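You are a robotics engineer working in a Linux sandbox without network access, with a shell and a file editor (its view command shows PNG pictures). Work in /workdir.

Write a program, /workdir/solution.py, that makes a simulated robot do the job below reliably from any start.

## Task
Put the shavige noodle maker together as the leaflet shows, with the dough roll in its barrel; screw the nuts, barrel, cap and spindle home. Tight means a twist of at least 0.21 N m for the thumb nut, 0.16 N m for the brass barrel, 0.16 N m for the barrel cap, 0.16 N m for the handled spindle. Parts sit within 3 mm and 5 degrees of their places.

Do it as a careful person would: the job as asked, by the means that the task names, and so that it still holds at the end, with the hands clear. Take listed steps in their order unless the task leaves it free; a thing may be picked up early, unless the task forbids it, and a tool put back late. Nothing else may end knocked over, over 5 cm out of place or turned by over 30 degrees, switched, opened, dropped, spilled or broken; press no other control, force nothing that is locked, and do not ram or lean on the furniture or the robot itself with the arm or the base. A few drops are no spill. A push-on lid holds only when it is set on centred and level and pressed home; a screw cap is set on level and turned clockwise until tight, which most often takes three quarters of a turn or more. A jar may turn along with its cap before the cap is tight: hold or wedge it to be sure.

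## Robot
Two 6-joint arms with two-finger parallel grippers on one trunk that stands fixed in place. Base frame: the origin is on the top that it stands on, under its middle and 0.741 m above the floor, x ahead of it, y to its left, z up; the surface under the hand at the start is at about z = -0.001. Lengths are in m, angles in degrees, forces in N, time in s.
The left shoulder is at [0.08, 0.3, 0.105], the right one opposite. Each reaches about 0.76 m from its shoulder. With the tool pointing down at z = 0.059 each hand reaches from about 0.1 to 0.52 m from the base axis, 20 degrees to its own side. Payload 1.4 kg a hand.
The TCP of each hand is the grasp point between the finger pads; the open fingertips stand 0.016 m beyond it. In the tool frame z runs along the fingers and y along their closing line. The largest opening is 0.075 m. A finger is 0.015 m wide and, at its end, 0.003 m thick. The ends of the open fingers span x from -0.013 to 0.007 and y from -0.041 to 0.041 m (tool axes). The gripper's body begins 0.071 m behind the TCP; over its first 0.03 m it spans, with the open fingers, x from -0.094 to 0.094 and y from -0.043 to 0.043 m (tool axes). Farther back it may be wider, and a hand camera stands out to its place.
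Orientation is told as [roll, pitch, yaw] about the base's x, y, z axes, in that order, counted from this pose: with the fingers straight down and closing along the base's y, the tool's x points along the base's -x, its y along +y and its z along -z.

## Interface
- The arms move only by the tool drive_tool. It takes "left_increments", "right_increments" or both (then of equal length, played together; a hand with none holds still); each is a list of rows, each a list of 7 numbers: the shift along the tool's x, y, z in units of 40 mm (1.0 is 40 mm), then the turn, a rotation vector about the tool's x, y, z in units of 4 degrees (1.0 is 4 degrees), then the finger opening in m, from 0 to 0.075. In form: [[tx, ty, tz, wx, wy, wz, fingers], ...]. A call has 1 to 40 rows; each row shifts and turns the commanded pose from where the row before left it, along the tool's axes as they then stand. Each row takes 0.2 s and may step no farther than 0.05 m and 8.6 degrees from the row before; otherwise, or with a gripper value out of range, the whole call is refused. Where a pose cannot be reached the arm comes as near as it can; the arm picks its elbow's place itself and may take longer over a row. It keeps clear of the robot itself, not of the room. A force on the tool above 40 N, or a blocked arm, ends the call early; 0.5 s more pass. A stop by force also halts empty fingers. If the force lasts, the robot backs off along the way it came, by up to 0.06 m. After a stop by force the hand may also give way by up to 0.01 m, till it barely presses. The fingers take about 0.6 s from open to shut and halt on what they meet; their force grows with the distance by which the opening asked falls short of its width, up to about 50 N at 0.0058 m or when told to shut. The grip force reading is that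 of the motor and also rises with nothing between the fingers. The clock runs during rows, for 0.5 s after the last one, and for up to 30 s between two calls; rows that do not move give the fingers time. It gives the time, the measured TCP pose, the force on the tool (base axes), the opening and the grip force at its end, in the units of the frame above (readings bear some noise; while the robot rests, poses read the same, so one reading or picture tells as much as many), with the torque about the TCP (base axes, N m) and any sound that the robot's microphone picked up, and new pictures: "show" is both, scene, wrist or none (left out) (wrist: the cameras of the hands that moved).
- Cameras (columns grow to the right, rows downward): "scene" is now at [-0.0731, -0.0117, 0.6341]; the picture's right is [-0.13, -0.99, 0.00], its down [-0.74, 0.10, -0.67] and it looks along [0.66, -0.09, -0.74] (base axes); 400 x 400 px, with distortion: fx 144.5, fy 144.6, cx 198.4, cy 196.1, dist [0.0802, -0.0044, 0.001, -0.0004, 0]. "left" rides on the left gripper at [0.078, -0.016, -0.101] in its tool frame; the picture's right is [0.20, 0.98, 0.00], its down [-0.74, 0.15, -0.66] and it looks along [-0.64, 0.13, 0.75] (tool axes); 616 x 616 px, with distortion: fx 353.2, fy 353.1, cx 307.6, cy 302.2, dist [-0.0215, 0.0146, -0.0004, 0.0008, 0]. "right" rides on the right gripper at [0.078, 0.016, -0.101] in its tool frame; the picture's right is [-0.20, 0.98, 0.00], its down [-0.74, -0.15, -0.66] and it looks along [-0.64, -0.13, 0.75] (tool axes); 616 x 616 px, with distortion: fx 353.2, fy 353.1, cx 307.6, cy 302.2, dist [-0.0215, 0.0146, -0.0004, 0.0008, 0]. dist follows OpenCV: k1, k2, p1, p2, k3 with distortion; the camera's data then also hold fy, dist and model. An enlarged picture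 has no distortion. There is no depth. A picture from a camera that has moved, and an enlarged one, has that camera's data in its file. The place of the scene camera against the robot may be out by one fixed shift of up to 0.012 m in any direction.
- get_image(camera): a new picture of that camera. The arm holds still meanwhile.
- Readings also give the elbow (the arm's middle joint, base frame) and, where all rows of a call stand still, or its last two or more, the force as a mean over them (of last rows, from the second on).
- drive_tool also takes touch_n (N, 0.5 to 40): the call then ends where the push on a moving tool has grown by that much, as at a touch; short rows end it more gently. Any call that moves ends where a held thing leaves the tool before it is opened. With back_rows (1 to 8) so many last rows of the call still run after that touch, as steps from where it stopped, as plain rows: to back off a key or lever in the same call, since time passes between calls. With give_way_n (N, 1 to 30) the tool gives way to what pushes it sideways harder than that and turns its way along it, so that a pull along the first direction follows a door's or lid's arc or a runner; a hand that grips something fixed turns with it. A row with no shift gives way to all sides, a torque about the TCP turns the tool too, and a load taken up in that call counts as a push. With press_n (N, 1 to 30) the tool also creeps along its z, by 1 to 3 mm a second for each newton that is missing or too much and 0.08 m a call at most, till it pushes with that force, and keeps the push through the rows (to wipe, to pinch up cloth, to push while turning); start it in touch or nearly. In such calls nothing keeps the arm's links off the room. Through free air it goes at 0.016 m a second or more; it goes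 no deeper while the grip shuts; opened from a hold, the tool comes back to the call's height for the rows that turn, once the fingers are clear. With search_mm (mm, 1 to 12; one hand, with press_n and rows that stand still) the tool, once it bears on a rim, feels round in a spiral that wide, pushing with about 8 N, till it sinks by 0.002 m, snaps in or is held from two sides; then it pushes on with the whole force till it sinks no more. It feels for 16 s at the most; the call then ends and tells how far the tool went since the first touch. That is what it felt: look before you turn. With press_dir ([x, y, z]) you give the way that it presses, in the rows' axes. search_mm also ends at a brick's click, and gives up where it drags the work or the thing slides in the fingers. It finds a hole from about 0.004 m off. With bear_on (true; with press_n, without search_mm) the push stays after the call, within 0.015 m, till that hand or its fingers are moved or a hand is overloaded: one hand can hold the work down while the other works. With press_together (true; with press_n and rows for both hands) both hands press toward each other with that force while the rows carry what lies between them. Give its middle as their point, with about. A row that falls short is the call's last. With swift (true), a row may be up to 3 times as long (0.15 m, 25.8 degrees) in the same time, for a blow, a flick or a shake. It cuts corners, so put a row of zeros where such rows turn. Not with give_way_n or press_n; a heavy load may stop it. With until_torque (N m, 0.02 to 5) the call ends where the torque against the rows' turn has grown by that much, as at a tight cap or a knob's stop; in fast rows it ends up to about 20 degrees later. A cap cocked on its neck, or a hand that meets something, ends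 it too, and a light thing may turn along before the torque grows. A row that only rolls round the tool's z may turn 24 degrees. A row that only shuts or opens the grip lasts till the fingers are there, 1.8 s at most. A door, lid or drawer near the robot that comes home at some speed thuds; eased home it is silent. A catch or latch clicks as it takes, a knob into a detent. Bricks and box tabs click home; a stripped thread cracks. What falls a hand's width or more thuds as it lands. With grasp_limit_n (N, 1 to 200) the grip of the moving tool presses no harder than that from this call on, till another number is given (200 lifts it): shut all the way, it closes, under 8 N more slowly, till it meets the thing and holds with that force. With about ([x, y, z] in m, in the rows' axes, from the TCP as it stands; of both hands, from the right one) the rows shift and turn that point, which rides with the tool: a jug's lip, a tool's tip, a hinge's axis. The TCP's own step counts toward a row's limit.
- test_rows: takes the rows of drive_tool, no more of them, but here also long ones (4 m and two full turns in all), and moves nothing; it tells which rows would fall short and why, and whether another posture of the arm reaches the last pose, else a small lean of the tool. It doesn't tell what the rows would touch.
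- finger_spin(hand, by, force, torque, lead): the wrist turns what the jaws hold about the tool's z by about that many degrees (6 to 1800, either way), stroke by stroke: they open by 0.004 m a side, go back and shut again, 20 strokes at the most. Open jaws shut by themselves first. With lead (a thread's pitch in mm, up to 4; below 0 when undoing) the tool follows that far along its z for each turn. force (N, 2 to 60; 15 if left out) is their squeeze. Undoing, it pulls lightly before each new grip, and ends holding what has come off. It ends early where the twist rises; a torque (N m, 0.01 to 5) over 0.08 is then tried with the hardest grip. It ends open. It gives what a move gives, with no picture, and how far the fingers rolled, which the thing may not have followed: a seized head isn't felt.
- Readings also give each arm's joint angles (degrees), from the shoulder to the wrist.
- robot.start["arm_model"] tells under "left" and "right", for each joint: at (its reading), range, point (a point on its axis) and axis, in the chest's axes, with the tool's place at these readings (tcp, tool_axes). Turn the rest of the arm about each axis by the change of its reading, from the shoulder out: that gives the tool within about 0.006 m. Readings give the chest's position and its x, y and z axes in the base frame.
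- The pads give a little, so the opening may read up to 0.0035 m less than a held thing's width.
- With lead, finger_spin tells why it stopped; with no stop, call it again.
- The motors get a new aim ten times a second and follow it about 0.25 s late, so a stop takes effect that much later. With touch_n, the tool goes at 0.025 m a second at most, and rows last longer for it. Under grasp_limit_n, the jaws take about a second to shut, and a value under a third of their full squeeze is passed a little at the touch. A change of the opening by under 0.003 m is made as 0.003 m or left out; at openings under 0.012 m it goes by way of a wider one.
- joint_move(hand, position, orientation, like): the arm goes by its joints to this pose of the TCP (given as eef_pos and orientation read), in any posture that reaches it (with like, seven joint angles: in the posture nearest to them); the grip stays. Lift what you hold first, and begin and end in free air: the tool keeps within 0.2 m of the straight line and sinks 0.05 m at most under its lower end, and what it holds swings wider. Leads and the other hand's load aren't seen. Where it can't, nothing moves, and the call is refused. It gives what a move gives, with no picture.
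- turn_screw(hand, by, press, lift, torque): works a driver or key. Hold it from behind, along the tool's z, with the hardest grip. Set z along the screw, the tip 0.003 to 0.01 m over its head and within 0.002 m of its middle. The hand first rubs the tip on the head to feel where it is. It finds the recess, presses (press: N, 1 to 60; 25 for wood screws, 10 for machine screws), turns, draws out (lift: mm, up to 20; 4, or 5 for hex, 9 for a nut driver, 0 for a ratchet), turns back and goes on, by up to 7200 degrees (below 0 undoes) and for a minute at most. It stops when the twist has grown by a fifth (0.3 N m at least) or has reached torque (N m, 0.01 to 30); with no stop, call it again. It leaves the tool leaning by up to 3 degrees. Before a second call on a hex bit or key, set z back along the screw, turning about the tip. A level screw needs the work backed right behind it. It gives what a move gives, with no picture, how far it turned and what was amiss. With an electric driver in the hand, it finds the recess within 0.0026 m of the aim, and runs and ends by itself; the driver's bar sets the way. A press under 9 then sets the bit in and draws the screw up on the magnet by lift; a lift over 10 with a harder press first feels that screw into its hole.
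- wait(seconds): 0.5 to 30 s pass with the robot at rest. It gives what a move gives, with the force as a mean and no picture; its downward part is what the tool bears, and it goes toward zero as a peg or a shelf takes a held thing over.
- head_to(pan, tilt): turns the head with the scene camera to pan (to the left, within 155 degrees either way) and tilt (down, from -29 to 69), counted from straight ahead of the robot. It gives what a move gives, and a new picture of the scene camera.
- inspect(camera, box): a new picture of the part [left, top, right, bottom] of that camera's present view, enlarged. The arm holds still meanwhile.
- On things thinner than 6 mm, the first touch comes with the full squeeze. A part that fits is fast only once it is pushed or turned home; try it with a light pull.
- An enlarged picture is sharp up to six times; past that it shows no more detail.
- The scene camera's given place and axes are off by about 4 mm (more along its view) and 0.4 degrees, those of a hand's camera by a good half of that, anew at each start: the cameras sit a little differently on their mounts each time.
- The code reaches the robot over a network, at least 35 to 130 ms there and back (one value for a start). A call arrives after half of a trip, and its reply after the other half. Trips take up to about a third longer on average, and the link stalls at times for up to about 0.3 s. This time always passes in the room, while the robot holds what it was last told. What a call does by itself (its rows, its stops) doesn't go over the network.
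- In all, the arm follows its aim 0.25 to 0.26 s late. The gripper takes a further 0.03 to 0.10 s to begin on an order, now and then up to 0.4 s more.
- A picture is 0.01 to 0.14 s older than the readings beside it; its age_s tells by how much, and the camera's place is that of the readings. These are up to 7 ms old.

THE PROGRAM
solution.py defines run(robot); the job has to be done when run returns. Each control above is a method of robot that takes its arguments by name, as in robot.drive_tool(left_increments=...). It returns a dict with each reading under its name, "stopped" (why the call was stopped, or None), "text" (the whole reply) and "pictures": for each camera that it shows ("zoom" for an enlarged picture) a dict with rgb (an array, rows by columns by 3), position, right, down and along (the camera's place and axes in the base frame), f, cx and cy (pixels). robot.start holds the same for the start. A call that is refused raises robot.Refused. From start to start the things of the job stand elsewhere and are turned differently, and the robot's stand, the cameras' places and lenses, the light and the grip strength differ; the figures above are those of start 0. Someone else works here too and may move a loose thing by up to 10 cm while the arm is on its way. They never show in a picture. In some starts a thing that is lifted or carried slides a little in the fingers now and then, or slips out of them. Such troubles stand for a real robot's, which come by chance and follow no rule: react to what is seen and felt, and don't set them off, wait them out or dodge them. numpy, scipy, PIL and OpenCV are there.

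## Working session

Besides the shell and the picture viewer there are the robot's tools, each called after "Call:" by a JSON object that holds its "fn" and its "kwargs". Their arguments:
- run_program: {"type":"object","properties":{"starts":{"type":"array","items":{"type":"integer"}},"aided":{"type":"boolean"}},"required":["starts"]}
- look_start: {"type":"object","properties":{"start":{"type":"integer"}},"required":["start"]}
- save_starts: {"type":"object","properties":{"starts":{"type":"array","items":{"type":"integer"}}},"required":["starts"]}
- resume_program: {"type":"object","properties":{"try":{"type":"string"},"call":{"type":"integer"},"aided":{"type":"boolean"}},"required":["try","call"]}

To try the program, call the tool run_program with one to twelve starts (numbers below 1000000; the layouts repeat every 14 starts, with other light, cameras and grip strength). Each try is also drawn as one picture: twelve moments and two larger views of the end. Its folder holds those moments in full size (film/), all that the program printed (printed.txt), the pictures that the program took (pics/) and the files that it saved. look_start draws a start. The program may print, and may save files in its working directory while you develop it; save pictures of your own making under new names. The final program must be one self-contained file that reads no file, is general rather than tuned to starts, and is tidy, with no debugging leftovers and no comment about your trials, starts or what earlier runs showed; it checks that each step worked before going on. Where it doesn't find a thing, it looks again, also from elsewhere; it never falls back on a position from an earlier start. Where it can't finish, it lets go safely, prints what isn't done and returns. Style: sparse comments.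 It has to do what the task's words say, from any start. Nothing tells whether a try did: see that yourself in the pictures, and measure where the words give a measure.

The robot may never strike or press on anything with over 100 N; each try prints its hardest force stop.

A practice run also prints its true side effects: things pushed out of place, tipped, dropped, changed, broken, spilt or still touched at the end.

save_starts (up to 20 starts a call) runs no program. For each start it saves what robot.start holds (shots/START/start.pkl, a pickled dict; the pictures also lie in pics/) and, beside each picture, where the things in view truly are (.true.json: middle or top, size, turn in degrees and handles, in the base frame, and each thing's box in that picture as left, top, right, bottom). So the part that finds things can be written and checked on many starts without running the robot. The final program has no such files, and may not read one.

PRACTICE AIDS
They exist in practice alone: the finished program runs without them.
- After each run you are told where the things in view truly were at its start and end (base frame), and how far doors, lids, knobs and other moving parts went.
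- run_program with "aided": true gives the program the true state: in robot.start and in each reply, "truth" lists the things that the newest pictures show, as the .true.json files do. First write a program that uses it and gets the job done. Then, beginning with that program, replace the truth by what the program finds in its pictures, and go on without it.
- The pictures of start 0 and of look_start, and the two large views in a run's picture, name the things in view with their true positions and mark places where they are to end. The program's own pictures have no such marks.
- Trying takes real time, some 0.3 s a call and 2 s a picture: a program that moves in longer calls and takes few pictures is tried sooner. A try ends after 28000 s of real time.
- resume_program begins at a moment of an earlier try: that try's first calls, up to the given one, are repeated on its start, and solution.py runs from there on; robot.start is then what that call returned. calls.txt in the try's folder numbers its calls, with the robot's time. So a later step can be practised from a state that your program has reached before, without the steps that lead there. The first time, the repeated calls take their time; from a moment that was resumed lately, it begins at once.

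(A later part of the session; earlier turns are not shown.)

View /workdir/v/a.png

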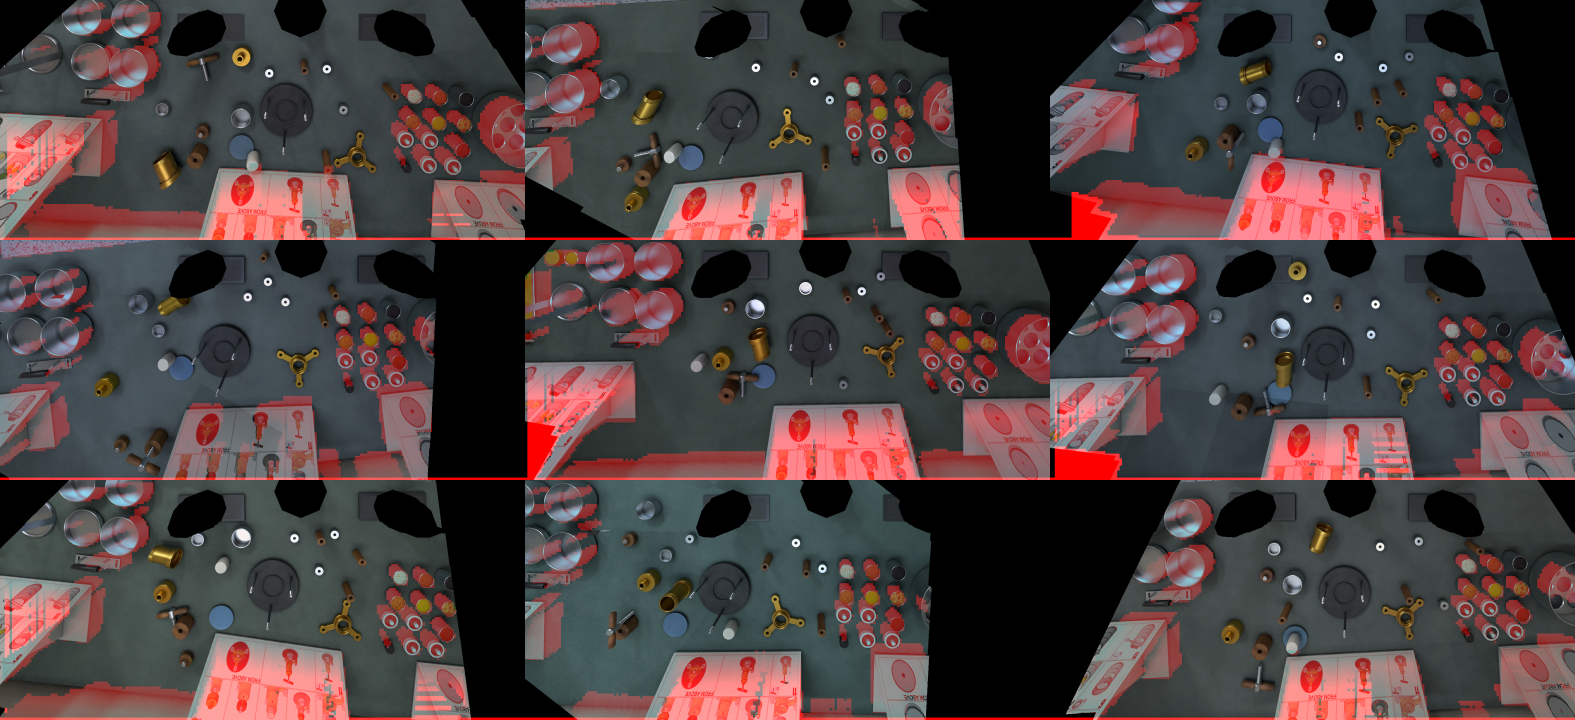

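```bash
cd /workdir && wc -l dev/*.py && cat dev/a_geom.py dev/b_solids.py dev/c_shapes.py
```

```text
   83 dev/a_geom.py
    8 dev/aid.py
  141 dev/b_solids.py
   41 dev/c_shapes.py
  157 dev/d_vision.py
   24 dev/dbg.py
   60 dev/devtools.py
   72 dev/e_chain.py
   99 dev/exp1.py
   70 dev/f_body.py
   20 dev/fake.py
  131 dev/g_arm.py
  130 dev/h_bench.py
  115 dev/i_sight.py
  123 dev/j_find.py
  115 dev/k_survey.py
   35 dev/kin0.py
   18 dev/offl.py
  108 dev/old_hands.py
   38 dev/refine.py
   18 dev/simple.py
 1606 total
import copy

import cv2
import numpy as np
from scipy import ndimage
from scipy.optimize import least_squares
from scipy.spatial import ConvexHull
from scipy.spatial.transform import Rotation

MM = 0.001
DEG = np.pi / 180
TWIST = np.array([MM, MM, MM, DEG, DEG, DEG])
X, Y, Z = np.eye(3)
DOWN = np.diag([-1.0, 1.0, -1.0])
norm = np.linalg.norm


class Trouble(Exception):
    """A step did not work out."""


def unit(v):
    return v / np.maximum(norm(v, axis=-1, keepdims=True), 1e-12)


def rot(vector):
    return Rotation.from_rotvec(vector).as_matrix()


def rotvec(matrix):
    return Rotation.from_matrix(matrix).as_rotvec()


def frame(p=(0, 0, 0), R=np.eye(3)):
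    p, R = np.asarray(p, float), np.asarray(R, float)
    T = np.zeros(np.broadcast_shapes(p.shape[:-1], R.shape[:-2]) + (4, 4))
    T[..., :3, :3], T[..., :3, 3], T[..., 3, 3] = R, p, 1
    return T


def inv(T):
    return np.linalg.inv(T)


def apply(T, points):
    return np.asarray(points) @ T[:3, :3].T + T[:3, 3]


def shifted(T, by):
    return frame(by) @ T


def nudged(T, twist):
    """T shifted and turned about its own origin, both along the outer axes."""
    return frame(T[:3, 3] + twist[:3], rot(twist[3:]) @ T[:3, :3])


def gap(T, U):
    """The twist that takes T to U."""
    return np.r_[U[:3, 3] - T[:3, 3], rotvec(U[:3, :3] @ T[:3, :3].T)]


def turned(T, point, vector):
    return frame(point, rot(vector)) @ frame(-np.asarray(point)) @ T


def swing(a, b):
    """The shortest rotation vector from direction a to direction b."""
    axis = np.cross(a, b)
    return unit(axis) * np.arctan2(norm(axis), np.dot(a, b))


def heading(v):
    return np.arctan2(v[1], v[0])


def wrap(angle, period=2 * np.pi):
    return (angle + period / 2) % period - period / 2


def grip_axes(yaw, lean):
    """Tool axes with a level closing line and the fingers leaning towards the heading yaw."""
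    return rot(np.multiply.outer(yaw, Z)) @ rot(np.multiply.outer(-lean, Y)) @ DOWN
from a_geom import *


class Turned:
    """A solid of revolution. Profile rows: radius and height in mm, and how well that rim shows."""

    def __init__(self, profile, at=np.eye(4), flank=1.0):
        profile = np.array(profile, float)
        self.r, self.z, self.weight = profile[:, 0] * MM, profile[:, 1] * MM, profile[:, 2]
        self.dr, self.dz = np.roll(self.r, -1) - self.r, np.roll(self.z, -1) - self.z
        self.normal = unit(np.c_[self.dz, -self.dr])
        self.at, self.back, self.flank = at, inv(at), flank
        self.middle = Z * (self.z.max() + self.z.min()) / 2
        self.reach = np.hypot(self.r.max(), np.ptp(self.z) / 2)

    def ring(self, r, z, angle):
        r, z, angle = np.broadcast_arrays(r, z, angle)
        return apply(self.at, np.c_[r * np.cos(angle), r * np.sin(angle), z])

    def edges(self, eye, step):
        """Rows of point, tangent and weight along the rims and flanks."""
        eye, rows = apply(self.back, eye), [np.zeros((0, 7))]
        lift = 2e-5 * unit(self.normal + np.roll(self.normal, 1, 0))
        for k in np.flatnonzero(self.weight):
            n = int(np.clip(2 * np.pi * self.r[k] / step, 10, 160))
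            angle = np.arange(n) * 2 * np.pi / n
            along = np.c_[-np.sin(angle), np.cos(angle), 0 * angle] @ self.at[:3, :3].T
            rows.append(np.c_[self.ring(self.r[k] + lift[k, 0], self.z[k] + lift[k, 1], angle), along,
                              np.full(n, self.weight[k])])
        for k in np.flatnonzero((self.dz > 2.5 * MM) & (self.flank > 0)):
            nr, nz = self.normal[k]
            cos = (nr * self.r[k] - nz * (eye[2] - self.z[k])) / (nr * np.hypot(*eye[:2]) + 1e-12)
            if abs(cos) < 1:
                n = max(2, int(self.dz[k] * np.hypot(*eye[:2]) / norm(eye) / step))
                s = (np.arange(n) + 0.5) / n
                for sign in (-1, 1):
                    p = self.ring(self.r[k] + s * self.dr[k] + 2e-5, self.z[k] + s * self.dz[k],
                                  heading(eye) + sign * np.arccos(cos))
                    rows.append(np.c_[p, np.tile(unit(p[-1] - p[0]), (n, 1)), np.full(n, self.flank)])
        return np.vstack(rows)

    def hides(self, eye, points):
        p = apply(self.back, points)
        d = apply(self.back, eye) - p
        hidden = norm(np.cross(p - self.middle, unit(d)), axis=1) < self.reach
        p, d = p[hidden].T[..., None], d[hidden].T[..., None]
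        flat = self.dz == 0
        with np.errstate(all="ignore"):
            t = (self.z[flat] - p[2]) / d[2]
            s = (np.hypot(p[0] + t * d[0], p[1] + t * d[1]) - self.r[flat]) / self.dr[flat]
            hit = ((t > 0) & (t < 1) & (s >= 0) & (s <= 1)).any(1)
            z, dz, slope = self.z[~flat], self.dz[~flat], self.dr[~flat] / self.dz[~flat]
            r, dr = self.r[~flat] + slope * (p[2] - z), slope * d[2]
            a, b = d[0] ** 2 + d[1] ** 2 - dr ** 2, p[0] * d[0] + p[1] * d[1] - r * dr
            root = np.sqrt(b ** 2 - a * (p[0] ** 2 + p[1] ** 2 - r ** 2))
            for t in ((root - b) / a, (-root - b) / a):
                s = (p[2] + t * d[2] - z) / dz
                hit |= ((t > 0) & (t < 1) & (s >= 0) & (s <= 1)).any(1)
        hidden[hidden] = hit
        return hidden

    def skin(self, step):
        rings = []
        for r, z, dr, dz, out in zip(self.r, self.z, self.dr, self.dz, 1e-4 * self.normal):
            n = int(np.ceil(np.hypot(dr, dz) / step)) if r + dr / 2 > 0 else 0
            for s in (np.arange(n) + 0.5) / max(n, 1):
                m = max(4, int(2 * np.pi * (r + s * dr) / step))
                rings.append(self.ring(r + s * dr + out[0], z + s * dz + out[1], np.arange(m) * 2 * np.pi / m))
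        return np.vstack(rings)

    def distance(self, points):
        p = apply(self.back, points)
        r, z = np.hypot(p[..., :1], p[..., 1:2]) - self.r, p[..., 2:] - self.z
        s = np.clip((r * self.dr + z * self.dz) / (self.dr ** 2 + self.dz ** 2), 0, 1)
        crossings = ((z >= 0) != (z >= self.dz)) & ((r * self.dz - z * self.dr) * self.dz < 0)
        return np.hypot(r - s * self.dr, z - s * self.dz).min(-1) * (1 - 2 * (crossings.sum(-1) % 2))


class Block:
    """A convex solid from its corners in mm; lines name the pairs of corners whose edges show."""

    def __init__(self, corners, at=np.eye(4), lines=()):
        self.corners = apply(at, np.array(corners, float) * MM)
        hull = ConvexHull(self.corners)
        self.planes, self.faces, self.lines = np.unique(hull.equations.round(7), axis=0), hull.simplices, lines

    def edges(self, eye, step):
        rows = [np.zeros((0, 7))]
        for line in self.lines:
            a, b = self.corners[list(line)]
            n = max(2, int(norm(b - a) / step))
            p = a + np.outer((np.arange(n) + 0.5) / n, b - a)
            rows.append(np.c_[p + 2e-3 * (p - self.corners.mean(0)), np.tile(unit(b - a), (n, 1)), np.ones(n)])
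        return np.vstack(rows)

    def hides(self, eye, points):
        near, far = points @ self.planes[:, :3].T + self.planes[:, 3], self.planes @ np.r_[eye, 1]
        t = near / np.where(near == far, 1e-12, near - far)
        enter, leave = np.where(near > 0, t, 0).max(1), np.where(far > 0, t, 1).min(1)
        return (enter < leave) & ~((near > 0) & (far > 0)).any(1)

    def skin(self, step):
        points = [self.corners]
        for a, b, c in self.corners[self.faces]:
            n = int(max(norm(b - a), norm(c - a), norm(c - b)) / step) + 1
            i, j = np.triu_indices(n + 1)
            points.append(a + np.outer(i / n, b - a) + np.outer(1 - j / n, c - a))
        points = np.vstack(points)
        return points[np.unique(np.round(points / step), axis=0, return_index=True)[1]]

    def distance(self, points):
        return (points @ self.planes[:, :3].T + self.planes[:, 3]).max(-1)


class Group:
    """Solids set at a pose within a larger body."""

    def __init__(self, solids, at):
        self.solids, self.at, self.back = solids, at, inv(at)

    def edges(self, eye, step):
        rows = np.vstack([s.edges(apply(self.back, eye), step) for s in self.solids])
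        return np.c_[apply(self.at, rows[:, :3]), rows[:, 3:6] @ self.at[:3, :3].T, rows[:, 6]]

    def hides(self, eye, points):
        return hidden([(self.solids, self.at)], eye, points)


def box(xs, ys, zs):
    return [(x, y, z) for x in xs for y in ys for z in zs]


def hidden(bodies, eye, points):
    """Which points lie behind one of the bodies, given as (solids, pose)."""
    mask = np.zeros(len(points), bool)
    for solids, pose in bodies:
        back = inv(pose)
        local_eye, local = apply(back, eye), apply(back, points)
        for solid in solids:
            mask[~mask] = solid.hides(local_eye, local[~mask])
    return mask
from b_solids import *

THIRDS = [frame(R=rot(Z * a * DEG)) for a in (0, 120, 240)]
STUDS = [T @ frame((0.066, 0, 0)) for T in THIRDS]
ACROSS = frame((0, 0, 0.0665), rot(Y * np.pi / 2))
SHAPES = {
    "base": [Turned([(0, 0, 0), (84, 0, 0), (85, 1.3, .4), (85, 10, 1), (83, 12, .5), (0, 12, 0)]),
             Turned([(32.1, 12.1, .4), (36.8, 12.1, .3), (36.8, 15.3, 0), (36.2, 16, .5), (33.6, 16, .5),
                     (32.1, 14.4, .5)], flank=0)]
    + [Turned([(0, 12.1, 0), (4, 12.1, .5), (4, 77.5, 0), (0, 77.5, 0)], T, .7) for T in STUDS]
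    + [Turned([(0, 77.5, 0), (4, 77.5, 3), (4, 93, 0), (3, 95, 3), (0, 95, 0)], T, 3) for T in STUDS],
    "cup": [Turned([(0, 0, 0), (29.5, 0, 0), (31, 1.6, .5), (31, 29.2, .4), (30.4, 30, 1), (29, 30, .5),
                    (28.3, 29.2, .4), (28.3, 2.7, 0), (0, 2.7, 0)], flank=.3)],
    "leg": [Turned([(4.65, 0, 0), (11.4, 0, 0), (12, 0.6, 1), (12, 59.3, .5), (11.4, 60, .5), (6.15, 60, .5),
                    (4.65, 58.5, 1)])],
    "collar": [Turned([(18, 0, 0), (29.7, 0.3, 1), (29.7, 8, 1), (24.6, 8, 0), (24.6, 19, .3), (24, 20, .5),
                       (22.4, 20, .3), (21.2, 19, .5), (21.2, 16, 0), (18, 16, .5)])]
    + [Turned([(4.8, 0.3, .5), (13, 0.3, 1), (13, 7.4, 1), (12.4, 8, 0), (5.4, 8, 0), (4.8, 7.4, 2)], T) for T in STUDS]
    + [Block(box((28, 57), (-8.8, 8.8), (0.3, 7.2)), T, [(0, 4), (1, 5), (2, 6), (3, 7)]) for T in THIRDS],
    "nut": [Turned([(4.4, 0, 0), (9, 0, 0), (9, 5, 0), (13.8, 5.5, .3), (13.8, 15.2, .2), (13.27, 16, 1), (4.85, 16, .6),
                    (4.4, 15.4, .6)], flank=.2)],
    "sieve": [Turned([(0, 0, 0), (19.5, 0, 0), (20.5, 1, .4), (20.5, 12, 1), (17.5, 12, .5), (17.5, 3, 0), (0, 3, 0)],
                     flank=.2)],
    "barrel": [Turned([(26, 0, .5), (29.3, 0.2, 1), (29.3, 12.3, .5), (28.6, 12.5, 0), (28.6, 15.2, 0), (27.9, 16, .5),
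                       (24.5, 16.1, .5), (24.5, 74.5, 0), (24, 75, 1), (22.5, 75, .5), (21.5, 74, 1),
                       (21.5, 12, 0), (26, 12, 0)])],
    "dough": [Turned([(0, 0, 0), (18, 0, 1), (19, 5, 0), (19, 31, 0), (18, 36, 1), (0, 36, 0)])],
    "piston": [Turned([(0, 0, 0), (19, 0, 0), (20.5, 1.5, 1), (20.5, 13, 1), (19.5, 14, .5), (0, 14, 0)]),
               Turned([(0, 14, 0), (7, 14, 0), (7, 24.5, 1), (6, 25.5, 1), (0, 25.5, 0)], flank=.2)],
    "cap": [Turned([(26, 0, .5), (29.3, 0.7, 1), (29.3, 20.5, .4), (28.9, 21, 0), (28.9, 24.2, .6), (28.2, 25, 1),
                    (12, 25, .2), (12, 40.2, .6), (11.3, 41, 1), (8, 41, .5), (6.65, 39.3, 1), (6.65, 21, 0),
                    (26, 21, 0)])],
    "holder": [Turned([(0, 0, 0), (25.75, 0.5, 1), (25.75, 35, 1), (24.75, 36, 0), (7.75, 36, .5), (6.75, 35, 1),
                       (6.75, 6, 0), (0, 6, 0)])],
    "spindle": [Turned([(0, -52, 0), (5, -52, 1), (7.5, -48.75, 0), (8.3, -31, 0), (7, -10, 0), (7, 10, 0), (8.3, 31, 0),
                        (7.5, 48.75, 0), (5, 52, 1), (0, 52, 0)], ACROSS),
                Turned([(0, 0, 0), (5, 0, 1), (6, 1, 0), (6, 56.5, 0), (10, 56.5, 1), (10, 75, .5), (8, 77, .5),
                        (0, 77, 0)], flank=.7)],
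    "saucer": [Turned([(0, 0, 0), (40, 0, .3), (40, 4, 1), (0, 4, 0)], flank=0)],
    "plate": [Block(box((-42, 42), (-107, 107), (-10, 4))), Block(box((-36, 36), (-100, 100), (0, 20)))],
}
```

```bash
cd /workdir && cat dev/d_vision.py dev/e_chain.py dev/f_body.py
```

```text
from c_shapes import *


class View:
    """An undistorted picture, the pose of its camera and the bodies that may stand in the way."""

    BINS = 12

    def __init__(self, rgb, f, centre, pose, screens=(), valid=None):
        self.rgb, self.f, self.centre, self.pose = rgb, f, np.array(centre, float), pose
        self.screens = list(screens)
        self.valid = np.ones(rgb.shape[:2], bool) if valid is None else valid
        smooth = cv2.GaussianBlur(np.sqrt(rgb.astype(np.float32) + 8), (0, 0), 0.8)
        self.gx, self.gy = (cv2.Scharr(smooth, cv2.CV_32F, k, 1 - k) / 32 for k in (1, 0))
        self.grain = max(0.03, np.median(norm(self.gx[::3, ::3], axis=2)[self.valid[::3, ::3]]))
        self.maps = {}

    def behind(self, screens):
        twin = copy.copy(self)
        twin.screens = self.screens + screens
        return twin

    def project(self, points):
        c = (points - self.pose[:3, 3]) @ self.pose[:3, :3]
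        return c[..., :2] / np.maximum(c[..., 2:], 1e-4) * self.f + self.centre

    def on_plane(self, pixels, z):
        x = (np.asarray(pixels, float) - self.centre) / self.f
        rays = np.concatenate([x, np.ones_like(x[..., :1])], -1) @ self.pose[:3, :3].T
        return self.pose[:3, 3] + rays * (z - self.pose[2, 3]) / rays[..., 2:]

    def sees(self, points):
        u, v = np.round(self.project(points)).astype(int).T
        seen = (u > 2) & (v > 2) & (u < self.valid.shape[1] - 3) & (v < self.valid.shape[0] - 3)
        seen[seen] = self.valid[v[seen], u[seen]]
        seen[seen] = ~hidden(self.screens, self.pose[:3, 3], points[seen])
        return seen

    def edge_maps(self, cell):
        """For each direction, how near an edge of that direction is, on a grid of cell pixels."""
        if cell not in self.maps:
            xx, yy, xy = (cv2.GaussianBlur(cv2.transform(a * b, np.ones((1, 3))), (0, 0), 0.7) for a, b in
                          ((self.gx, self.gx), (self.gy, self.gy), (self.gx, self.gy)))
            power, angle = cv2.cartToPolar(xx - yy, 2 * xy)
            strength, maps = power / (power + float(4.5 * self.grain) ** 2), []
            for k in range(self.BINS):
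                m = strength * np.exp(4 * np.cos(angle - 2 * np.pi * k / self.BINS) - 4)
                m = cv2.dilate(m, np.ones((cell | 1, cell | 1)))[::cell, ::cell]
                maps.append(np.pad(cv2.GaussianBlur(m, (0, 0), 0.8), 1))
            self.maps[cell] = np.array(maps)
        return self.maps[cell]

    def edges_across(self, pixels, normals, reach):
        """Offsets and strengths of the edges met along each normal."""
        steps = np.arange(-reach - 1, reach + 2)
        where = (pixels[:, None] + steps[:, None] * normals[:, None]).astype(np.float32)
        gx, gy = (cv2.remap(g, where, None, cv2.INTER_LINEAR) for g in (self.gx, self.gy))
        nx, ny = normals.T[..., None, None]
        across, along = norm(gx * nx + gy * ny, axis=2), norm(gy * nx - gx * ny, axis=2)
        a, b, c = across[:, :-2], across[:, 1:-1], across[:, 2:]
        power = np.maximum(b ** 2 - 4 * along[:, 1:-1] ** 2, 0) * (b > a) * (b >= c)
        offsets = steps[1:-1] + np.clip((c - a) / np.maximum(4 * b - 2 * a - 2 * c, 1e-6), -0.5, 0.5)
        return offsets, power / (power + (3 * self.grain) ** 2)


class Outline:
    """The edges of a body as one view should show them."""

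    def __init__(self, solids, pose, view, spacing=5):
        eye = view.pose[:3, 3]
        local_eye = apply(inv(pose), eye)
        rows = np.vstack([s.edges(local_eye, spacing * norm(local_eye) / view.f) for s in solids])
        rows = rows[~hidden([(solids, np.eye(4))], local_eye, rows[:, :3])]
        self.whole = rows[:, 6].sum()
        rows = rows[view.sees(apply(pose, rows[:, :3]))]
        self.points, self.weights = apply(pose, rows[:, :3]), rows[:, 6]
        self.pixels = view.project(self.points)
        along = view.project(self.points + 1e-5 * rows[:, 3:6] @ pose[:3, :3].T) - self.pixels
        self.normals = unit(along[:, ::-1] * [1, -1])
        self.bins = np.round(heading(self.normals.T) / np.pi * View.BINS).astype(int) % View.BINS
        moves = [*np.eye(3)] + [np.cross(axis, self.points - pose[:3, 3]) for axis in np.eye(3)]
        self.flow = np.stack([(view.project(self.points + 1e-6 * m) - self.pixels) / 1e-6 for m in moves], -1)


class Fit:
    """A body's pose pulled onto the edges in some views.

    score is the share of its unhidden edges that the pictures show, seen the share that is unhidden,
    and info the inverse covariance that the pictures give for a twist of the pose.
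    """

    def __init__(self, solids, pose, prior, views, widths=(4, 1.6, 0.8), start=None):
        self.pose = pose if start is None else start
        self.score, self.seen, self.info = 0.0, 0.0, np.zeros((6, 6))
        stiffness = inv(prior + 1e-12 * np.eye(6))
        for width in widths:
            lines = [(Outline(solids, self.pose, v), v) for v in views]
            whole = sum(o.whole for o, _ in lines)
            lines = [(o, v) for o, v in lines if len(o.weights) > 5]
            if not lines:
                self.score = self.seen = 0.0
                return
            found = [v.edges_across(o.pixels, o.normals, int(3 * width) + 2) for o, v in lines]
            offsets, strengths = (np.vstack(column) for column in zip(*found))
            slope = np.vstack([np.einsum("nk,nkj->nj", o.normals, o.flow) for o, _ in lines])
            weights = np.concatenate([o.weights for o, _ in lines])
            trust = min(1.0, 60 / weights.sum())
            away, twist = gap(pose, self.pose), np.zeros(6)
            for sigma in np.maximum(width * np.array([1, 1, 0.85, 0.7, 0.6, 0.5, 0.5]), 0.7):
                misses = offsets - (slope @ twist)[:, None]
                likely = strengths * np.exp(-0.5 * (misses / sigma) ** 2)
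                total = likely.sum(1)
                pull = weights * trust / (total + 0.15) / max(sigma / 1.4, 0.7) ** 2
                self.info = slope.T @ (slope * (pull * total)[:, None])
                push = slope.T @ (pull * (likely * misses).sum(1)) - stiffness @ (away + twist)
                twist = twist + np.linalg.solve(self.info + stiffness, push)
            self.pose = nudged(self.pose, twist)
            misses = offsets - (slope @ twist)[:, None]
            self.score = np.average((strengths * np.exp(-0.5 * (misses / 1.3) ** 2)).max(1), weights=weights)
            self.seen = weights.sum() / whole


def spread(shift, turn):
    """A covariance from deviations in mm and degrees, one for all axes or one for each."""
    return np.diag(np.r_[np.ones(3) * shift * MM, np.ones(3) * turn * DEG] ** 2)


def slide(solids, pose, prior, view, cell, keep):
    """The best places for a body's outline when it is slid over the picture, as (score, pose)."""
    line = Outline(solids, pose, view, 3 + cell)
    if len(line.weights) < 8:
        return []
    pick = slice(None, None, len(line.weights) // 260 + 1)
    flow = np.average(line.flow, 0, line.weights)
    scatter = flow @ prior @ flow.T + np.eye(2)
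    limit = np.minimum(3 * np.sqrt(np.diag(scatter)), 300) // cell + 1
    grid = cell * np.stack(np.meshgrid(*(np.arange(-n, n + 1) for n in limit)), -1)
    far = np.einsum("...i,ij,...j", grid, inv(scatter), grid)
    gain, near = prior @ flow.T @ inv(scatter), far < 10
    maps = view.edge_maps(cell)
    where = (line.pixels[pick, :, None] + line.flow[pick] @ gain @ grid[near].T) / cell + 1.5
    u, v = (np.clip(where[:, k], 0, maps.shape[2 - k] - 1).astype(int) for k in (0, 1))
    score = np.zeros(far.shape)
    score[near] = np.average(maps[line.bins[pick, None], v, u], 0, line.weights[pick]) * (1 - 0.008 * far[near])
    peaks = np.argwhere((score == ndimage.maximum_filter(score, 5)) & (score > 0.75 * score.max()))
    peaks = sorted(map(tuple, peaks), key=lambda at: -score[at])[:keep]
    return [(score[at], nudged(pose, gain @ grid[at])) for at in peaks]


def locate(solids, guesses, prior, views, cell=4, keep=3):
    """The best fit of a body near any of the guessed poses."""
    starts = [(score, guess, start) for guess in guesses
              for score, start in slide(solids, guess, prior, views[0], cell, keep)]
    starts = sorted(starts, key=lambda s: -s[0])[:keep] or [(0, guesses[0], guesses[0])]
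    widths = (1.2 * cell, 0.6 * cell, 1.4, 0.8)
    return max((Fit(solids, guess, prior, views, widths, start) for _, guess, start in starts),
               key=lambda fit: fit.score)
from d_vision import *


class Chain:
    """Kinematics of one arm: a yaw joint, three parallel pitch joints, a side tilt and a roll."""

    NEUTRAL = np.array([0, 0, 90, 0, 90, 0]) * DEG
    USED = [0, 1, 3, 4, 5, 6]
    FLEX = np.array([0, 1.7, 1.0, 4.6, 13, 0]) * DEG

    def __init__(self, model, chest):
        self.stand = np.eye(4)
        self.points = np.array(model["point"])[self.USED] + chest
        self.axes = unit(np.array(model["axis"])[self.USED])
        self.limits = np.array(model["range"])[self.USED] * DEG
        self.zero = np.array(model["at"])[self.USED] * DEG
        self.home = frame(np.add(model["tcp"], chest), rot(rotvec(np.array(model["tool_axes"]).T)))
        links = self.links(self.NEUTRAL)
        self.points = np.array([apply(L, p) for L, p in zip(links, self.points)])
        self.axes = np.round([L[:3, :3] @ a for L, a in zip(links, self.axes)])
        self.home = links[-1] @ self.home
        self.zero = self.NEUTRAL
        self.wrist = np.array([self.points[4, 0], self.points[0, 1], self.points[5, 2]])

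    def links(self, q):
        T, links = self.stand, []
        for j, (point, axis) in enumerate(zip(self.points, self.axes)):
            R = rot(np.multiply.outer(q[..., j] - self.zero[j], axis))
            T = T @ frame(point - R @ point, R)
            links.append(T)
        return np.stack(links, -3)

    def forward(self, q):
        return self.links(q)[..., -1, :, :] @ self.home

    def inverse(self, T):
        """Joint angles for tool poses, elbow up; nan where out of reach."""
        G = inv(self.stand) @ T @ inv(self.home)
        R = G[..., :3, :3]
        w = R @ self.wrist + G[..., :3, 3] - self.points[0]
        yaw = np.arctan2(w[..., 1], w[..., 0])
        R = rot(np.multiply.outer(-yaw, Z)) @ R
        pitch = np.arctan2(-R[..., 2, 0], R[..., 0, 0])
        side = np.arcsin(np.clip(R[..., 1, 0], -1, 1))
        roll = np.arctan2(-R[..., 1, 2], R[..., 1, 1])
        foot, upper, fore, hand = np.diff(np.vstack([self.points[:4], self.wrist]) @ [1, 0, -1j])
        span = np.hypot(w[..., 0], w[..., 1]) - 1j * w[..., 2] - foot - hand * np.exp(1j * pitch)
        cos = (abs(span) ** 2 - abs(upper) ** 2 - abs(fore) ** 2) / (2 * abs(upper * fore))
        elbow = np.arccos(np.clip(cos, -1, 1)) - np.angle(fore / upper)
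        shoulder = np.angle(span / (upper + fore * np.exp(1j * elbow)))
        q = np.stack([yaw, shoulder, elbow, wrap(pitch - shoulder - elbow), side, roll], -1)
        return np.where((abs(cos) < 1)[..., None], q * self.axes.sum(1) + self.zero, np.nan)

    def raised(self, q, height):
        """The posture with the tool that much higher, by shoulder and elbow alone."""
        goal, steps = self.forward(q)[:3, 3] + height * Z, np.eye(6)[1:3]
        for _ in range(4):
            here, *there = self.forward(np.vstack([q, q + 1e-6 * steps]))[:, :3, 3]
            effect = (there - here) / 1e-6
            q = q + np.linalg.solve(effect @ effect.T + 1e-3 * np.eye(2), effect @ (goal - here)) @ steps
        return q

    def droop(self, q):
        """How far the hand's weight bends each joint beyond its reading."""
        links = self.links(q)[..., :3, :]
        points = np.einsum("...jab,jb->...ja", links[..., :3], self.points) + links[..., 3]
        axes = np.einsum("...jab,jb->...ja", links[..., :3], self.axes)
        return self.FLEX * (np.cross(Z, points[..., 5:, :] - points) * axes).sum(-1)

    def margin(self, q):
        """How far the nearest joint is from the end of its range."""
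        return np.nan_to_num(np.minimum(q - self.limits[:, 0], self.limits[:, 1] - q), nan=-1.0).min(-1)
from e_chain import *


def finger(side):
    tip = [(5.8, 0, 16), (5.8, 2.5, 16), (-4.7, 0, 16), (-4.7, 2.5, 16)]
    knee = [(5.9, 0, -10.7), (5.9, 7.5, -10.7), (-17.6, 0, 1.2), (-17.6, 6, 1.2)]
    root = [(12, 5.7, -52), (6.1, 24.6, -52), (-77, 5.7, -52), (-77, 19.7, -52)]
    pieces = [(tip + knee, [(0, 1), (0, 2), (1, 5), (2, 6)]), (knee + root, [(2, 6)]),
              (box((-91, 12), (5, 33), (-68, -52)), [])]
    return [Block(np.multiply(corners, (1, side, 1)), lines=lines) for corners, lines in pieces]


def beads(a, b, radius, count):
    return np.c_[np.linspace(a, b, count), np.full(count, radius)]


def dots(solids, steps):
    return np.vstack([np.insert(s.skin(step * MM), 3, step * MM / 6, 1) for s, step in zip(solids, steps)])


OPEN = 0.075
TIP = 0.012 * Z
FINGERS = {side: finger(side) for side in (-1, 1)}
PALM = [Block(box((-91, 9), (-46, 46), (-80, -60))), Block(box((-100, -12), (-32, 32), (-190, -80)))]
FINGER_DOTS = {side: dots(FINGERS[side], (6, 11, 16)) for side in FINGERS}
PALM_DOTS = dots(PALM[:1], (16,))
POLE = np.vstack([beads((0, 0, 0.02), (0, 0, 0.08), 0.062, 3), beads((0, 0, 0.1), (-0.02, 0, 0.6), 0.04, 14)])


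def gripper(tool, width):
    return [(FINGERS[side], tool @ frame(Y * side * width / 2)) for side in FINGERS] + [(PALM, tool)]


def carried(poses, balls):
    """Balls (x, y, z, radius) as they lie for each of the poses."""
    centres = balls[:, :3] @ np.swapaxes(poses[..., :3, :3], -1, -2) + poses[..., None, :3, 3]
    return np.concatenate([centres, np.broadcast_to(balls[:, 3:], centres.shape[:-1] + (1,))], -1)


def apart(a, b):
    """The least distance between two sets of balls."""
    p, q = a[..., :3], np.swapaxes(b[..., :3], -1, -2)
    squares = (p ** 2).sum(-1, keepdims=True) + (q ** 2).sum(-2, keepdims=True) - 2 * p @ q
    return (np.sqrt(np.maximum(squares, 0)) - a[..., 3:] - b[..., None, :, 3]).min((-1, -2))


class Hull:
    """The room that one arm takes up, as balls."""

    def __init__(self, chain, camera):
        self.chain = chain
        foot, shoulder, elbow, wrist, side, roll = chain.points
        self.links = [np.vstack([beads(foot * (1, 1, 0.2), foot, 0.042, 3), beads(shoulder, shoulder, 0.052, 1)]),
                      beads(shoulder, elbow, 0.04, 9),
                      np.vstack([beads(elbow, elbow + 0.06 * Z, 0.046, 3), beads(elbow + 0.06 * Z, wrist, 0.036, 9)]),
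                      beads(wrist + 0.03 * X, side + 0.03 * Z, 0.043, 3),
                      beads(chain.wrist, roll + 0.03 * X, 0.036, 3)]
        self.lens = np.vstack([beads(camera + (0.01, 0, -0.011), camera, 0.021, 1),
                               beads(camera, (-0.02, 0, -0.115), 0.009, 7),
                               beads((-0.086, 0, -0.09), (-0.086, 0, -0.105), 0.022, 2)])

    def hand(self, width):
        fingers = [FINGER_DOTS[side] + (0, side * width / 2, 0, 0) for side in FINGERS]
        return np.vstack(fingers + [PALM_DOTS, self.lens])

    def balls(self, q, hand):
        """The balls of each link and, last, those of the hand."""
        links = self.chain.links(q)
        poses = [links[..., k, :, :] for k in range(5)] + [links[..., 5, :, :] @ self.chain.home]
        return [carried(pose, balls) for pose, balls in zip(poses, self.links + [hand])]
```

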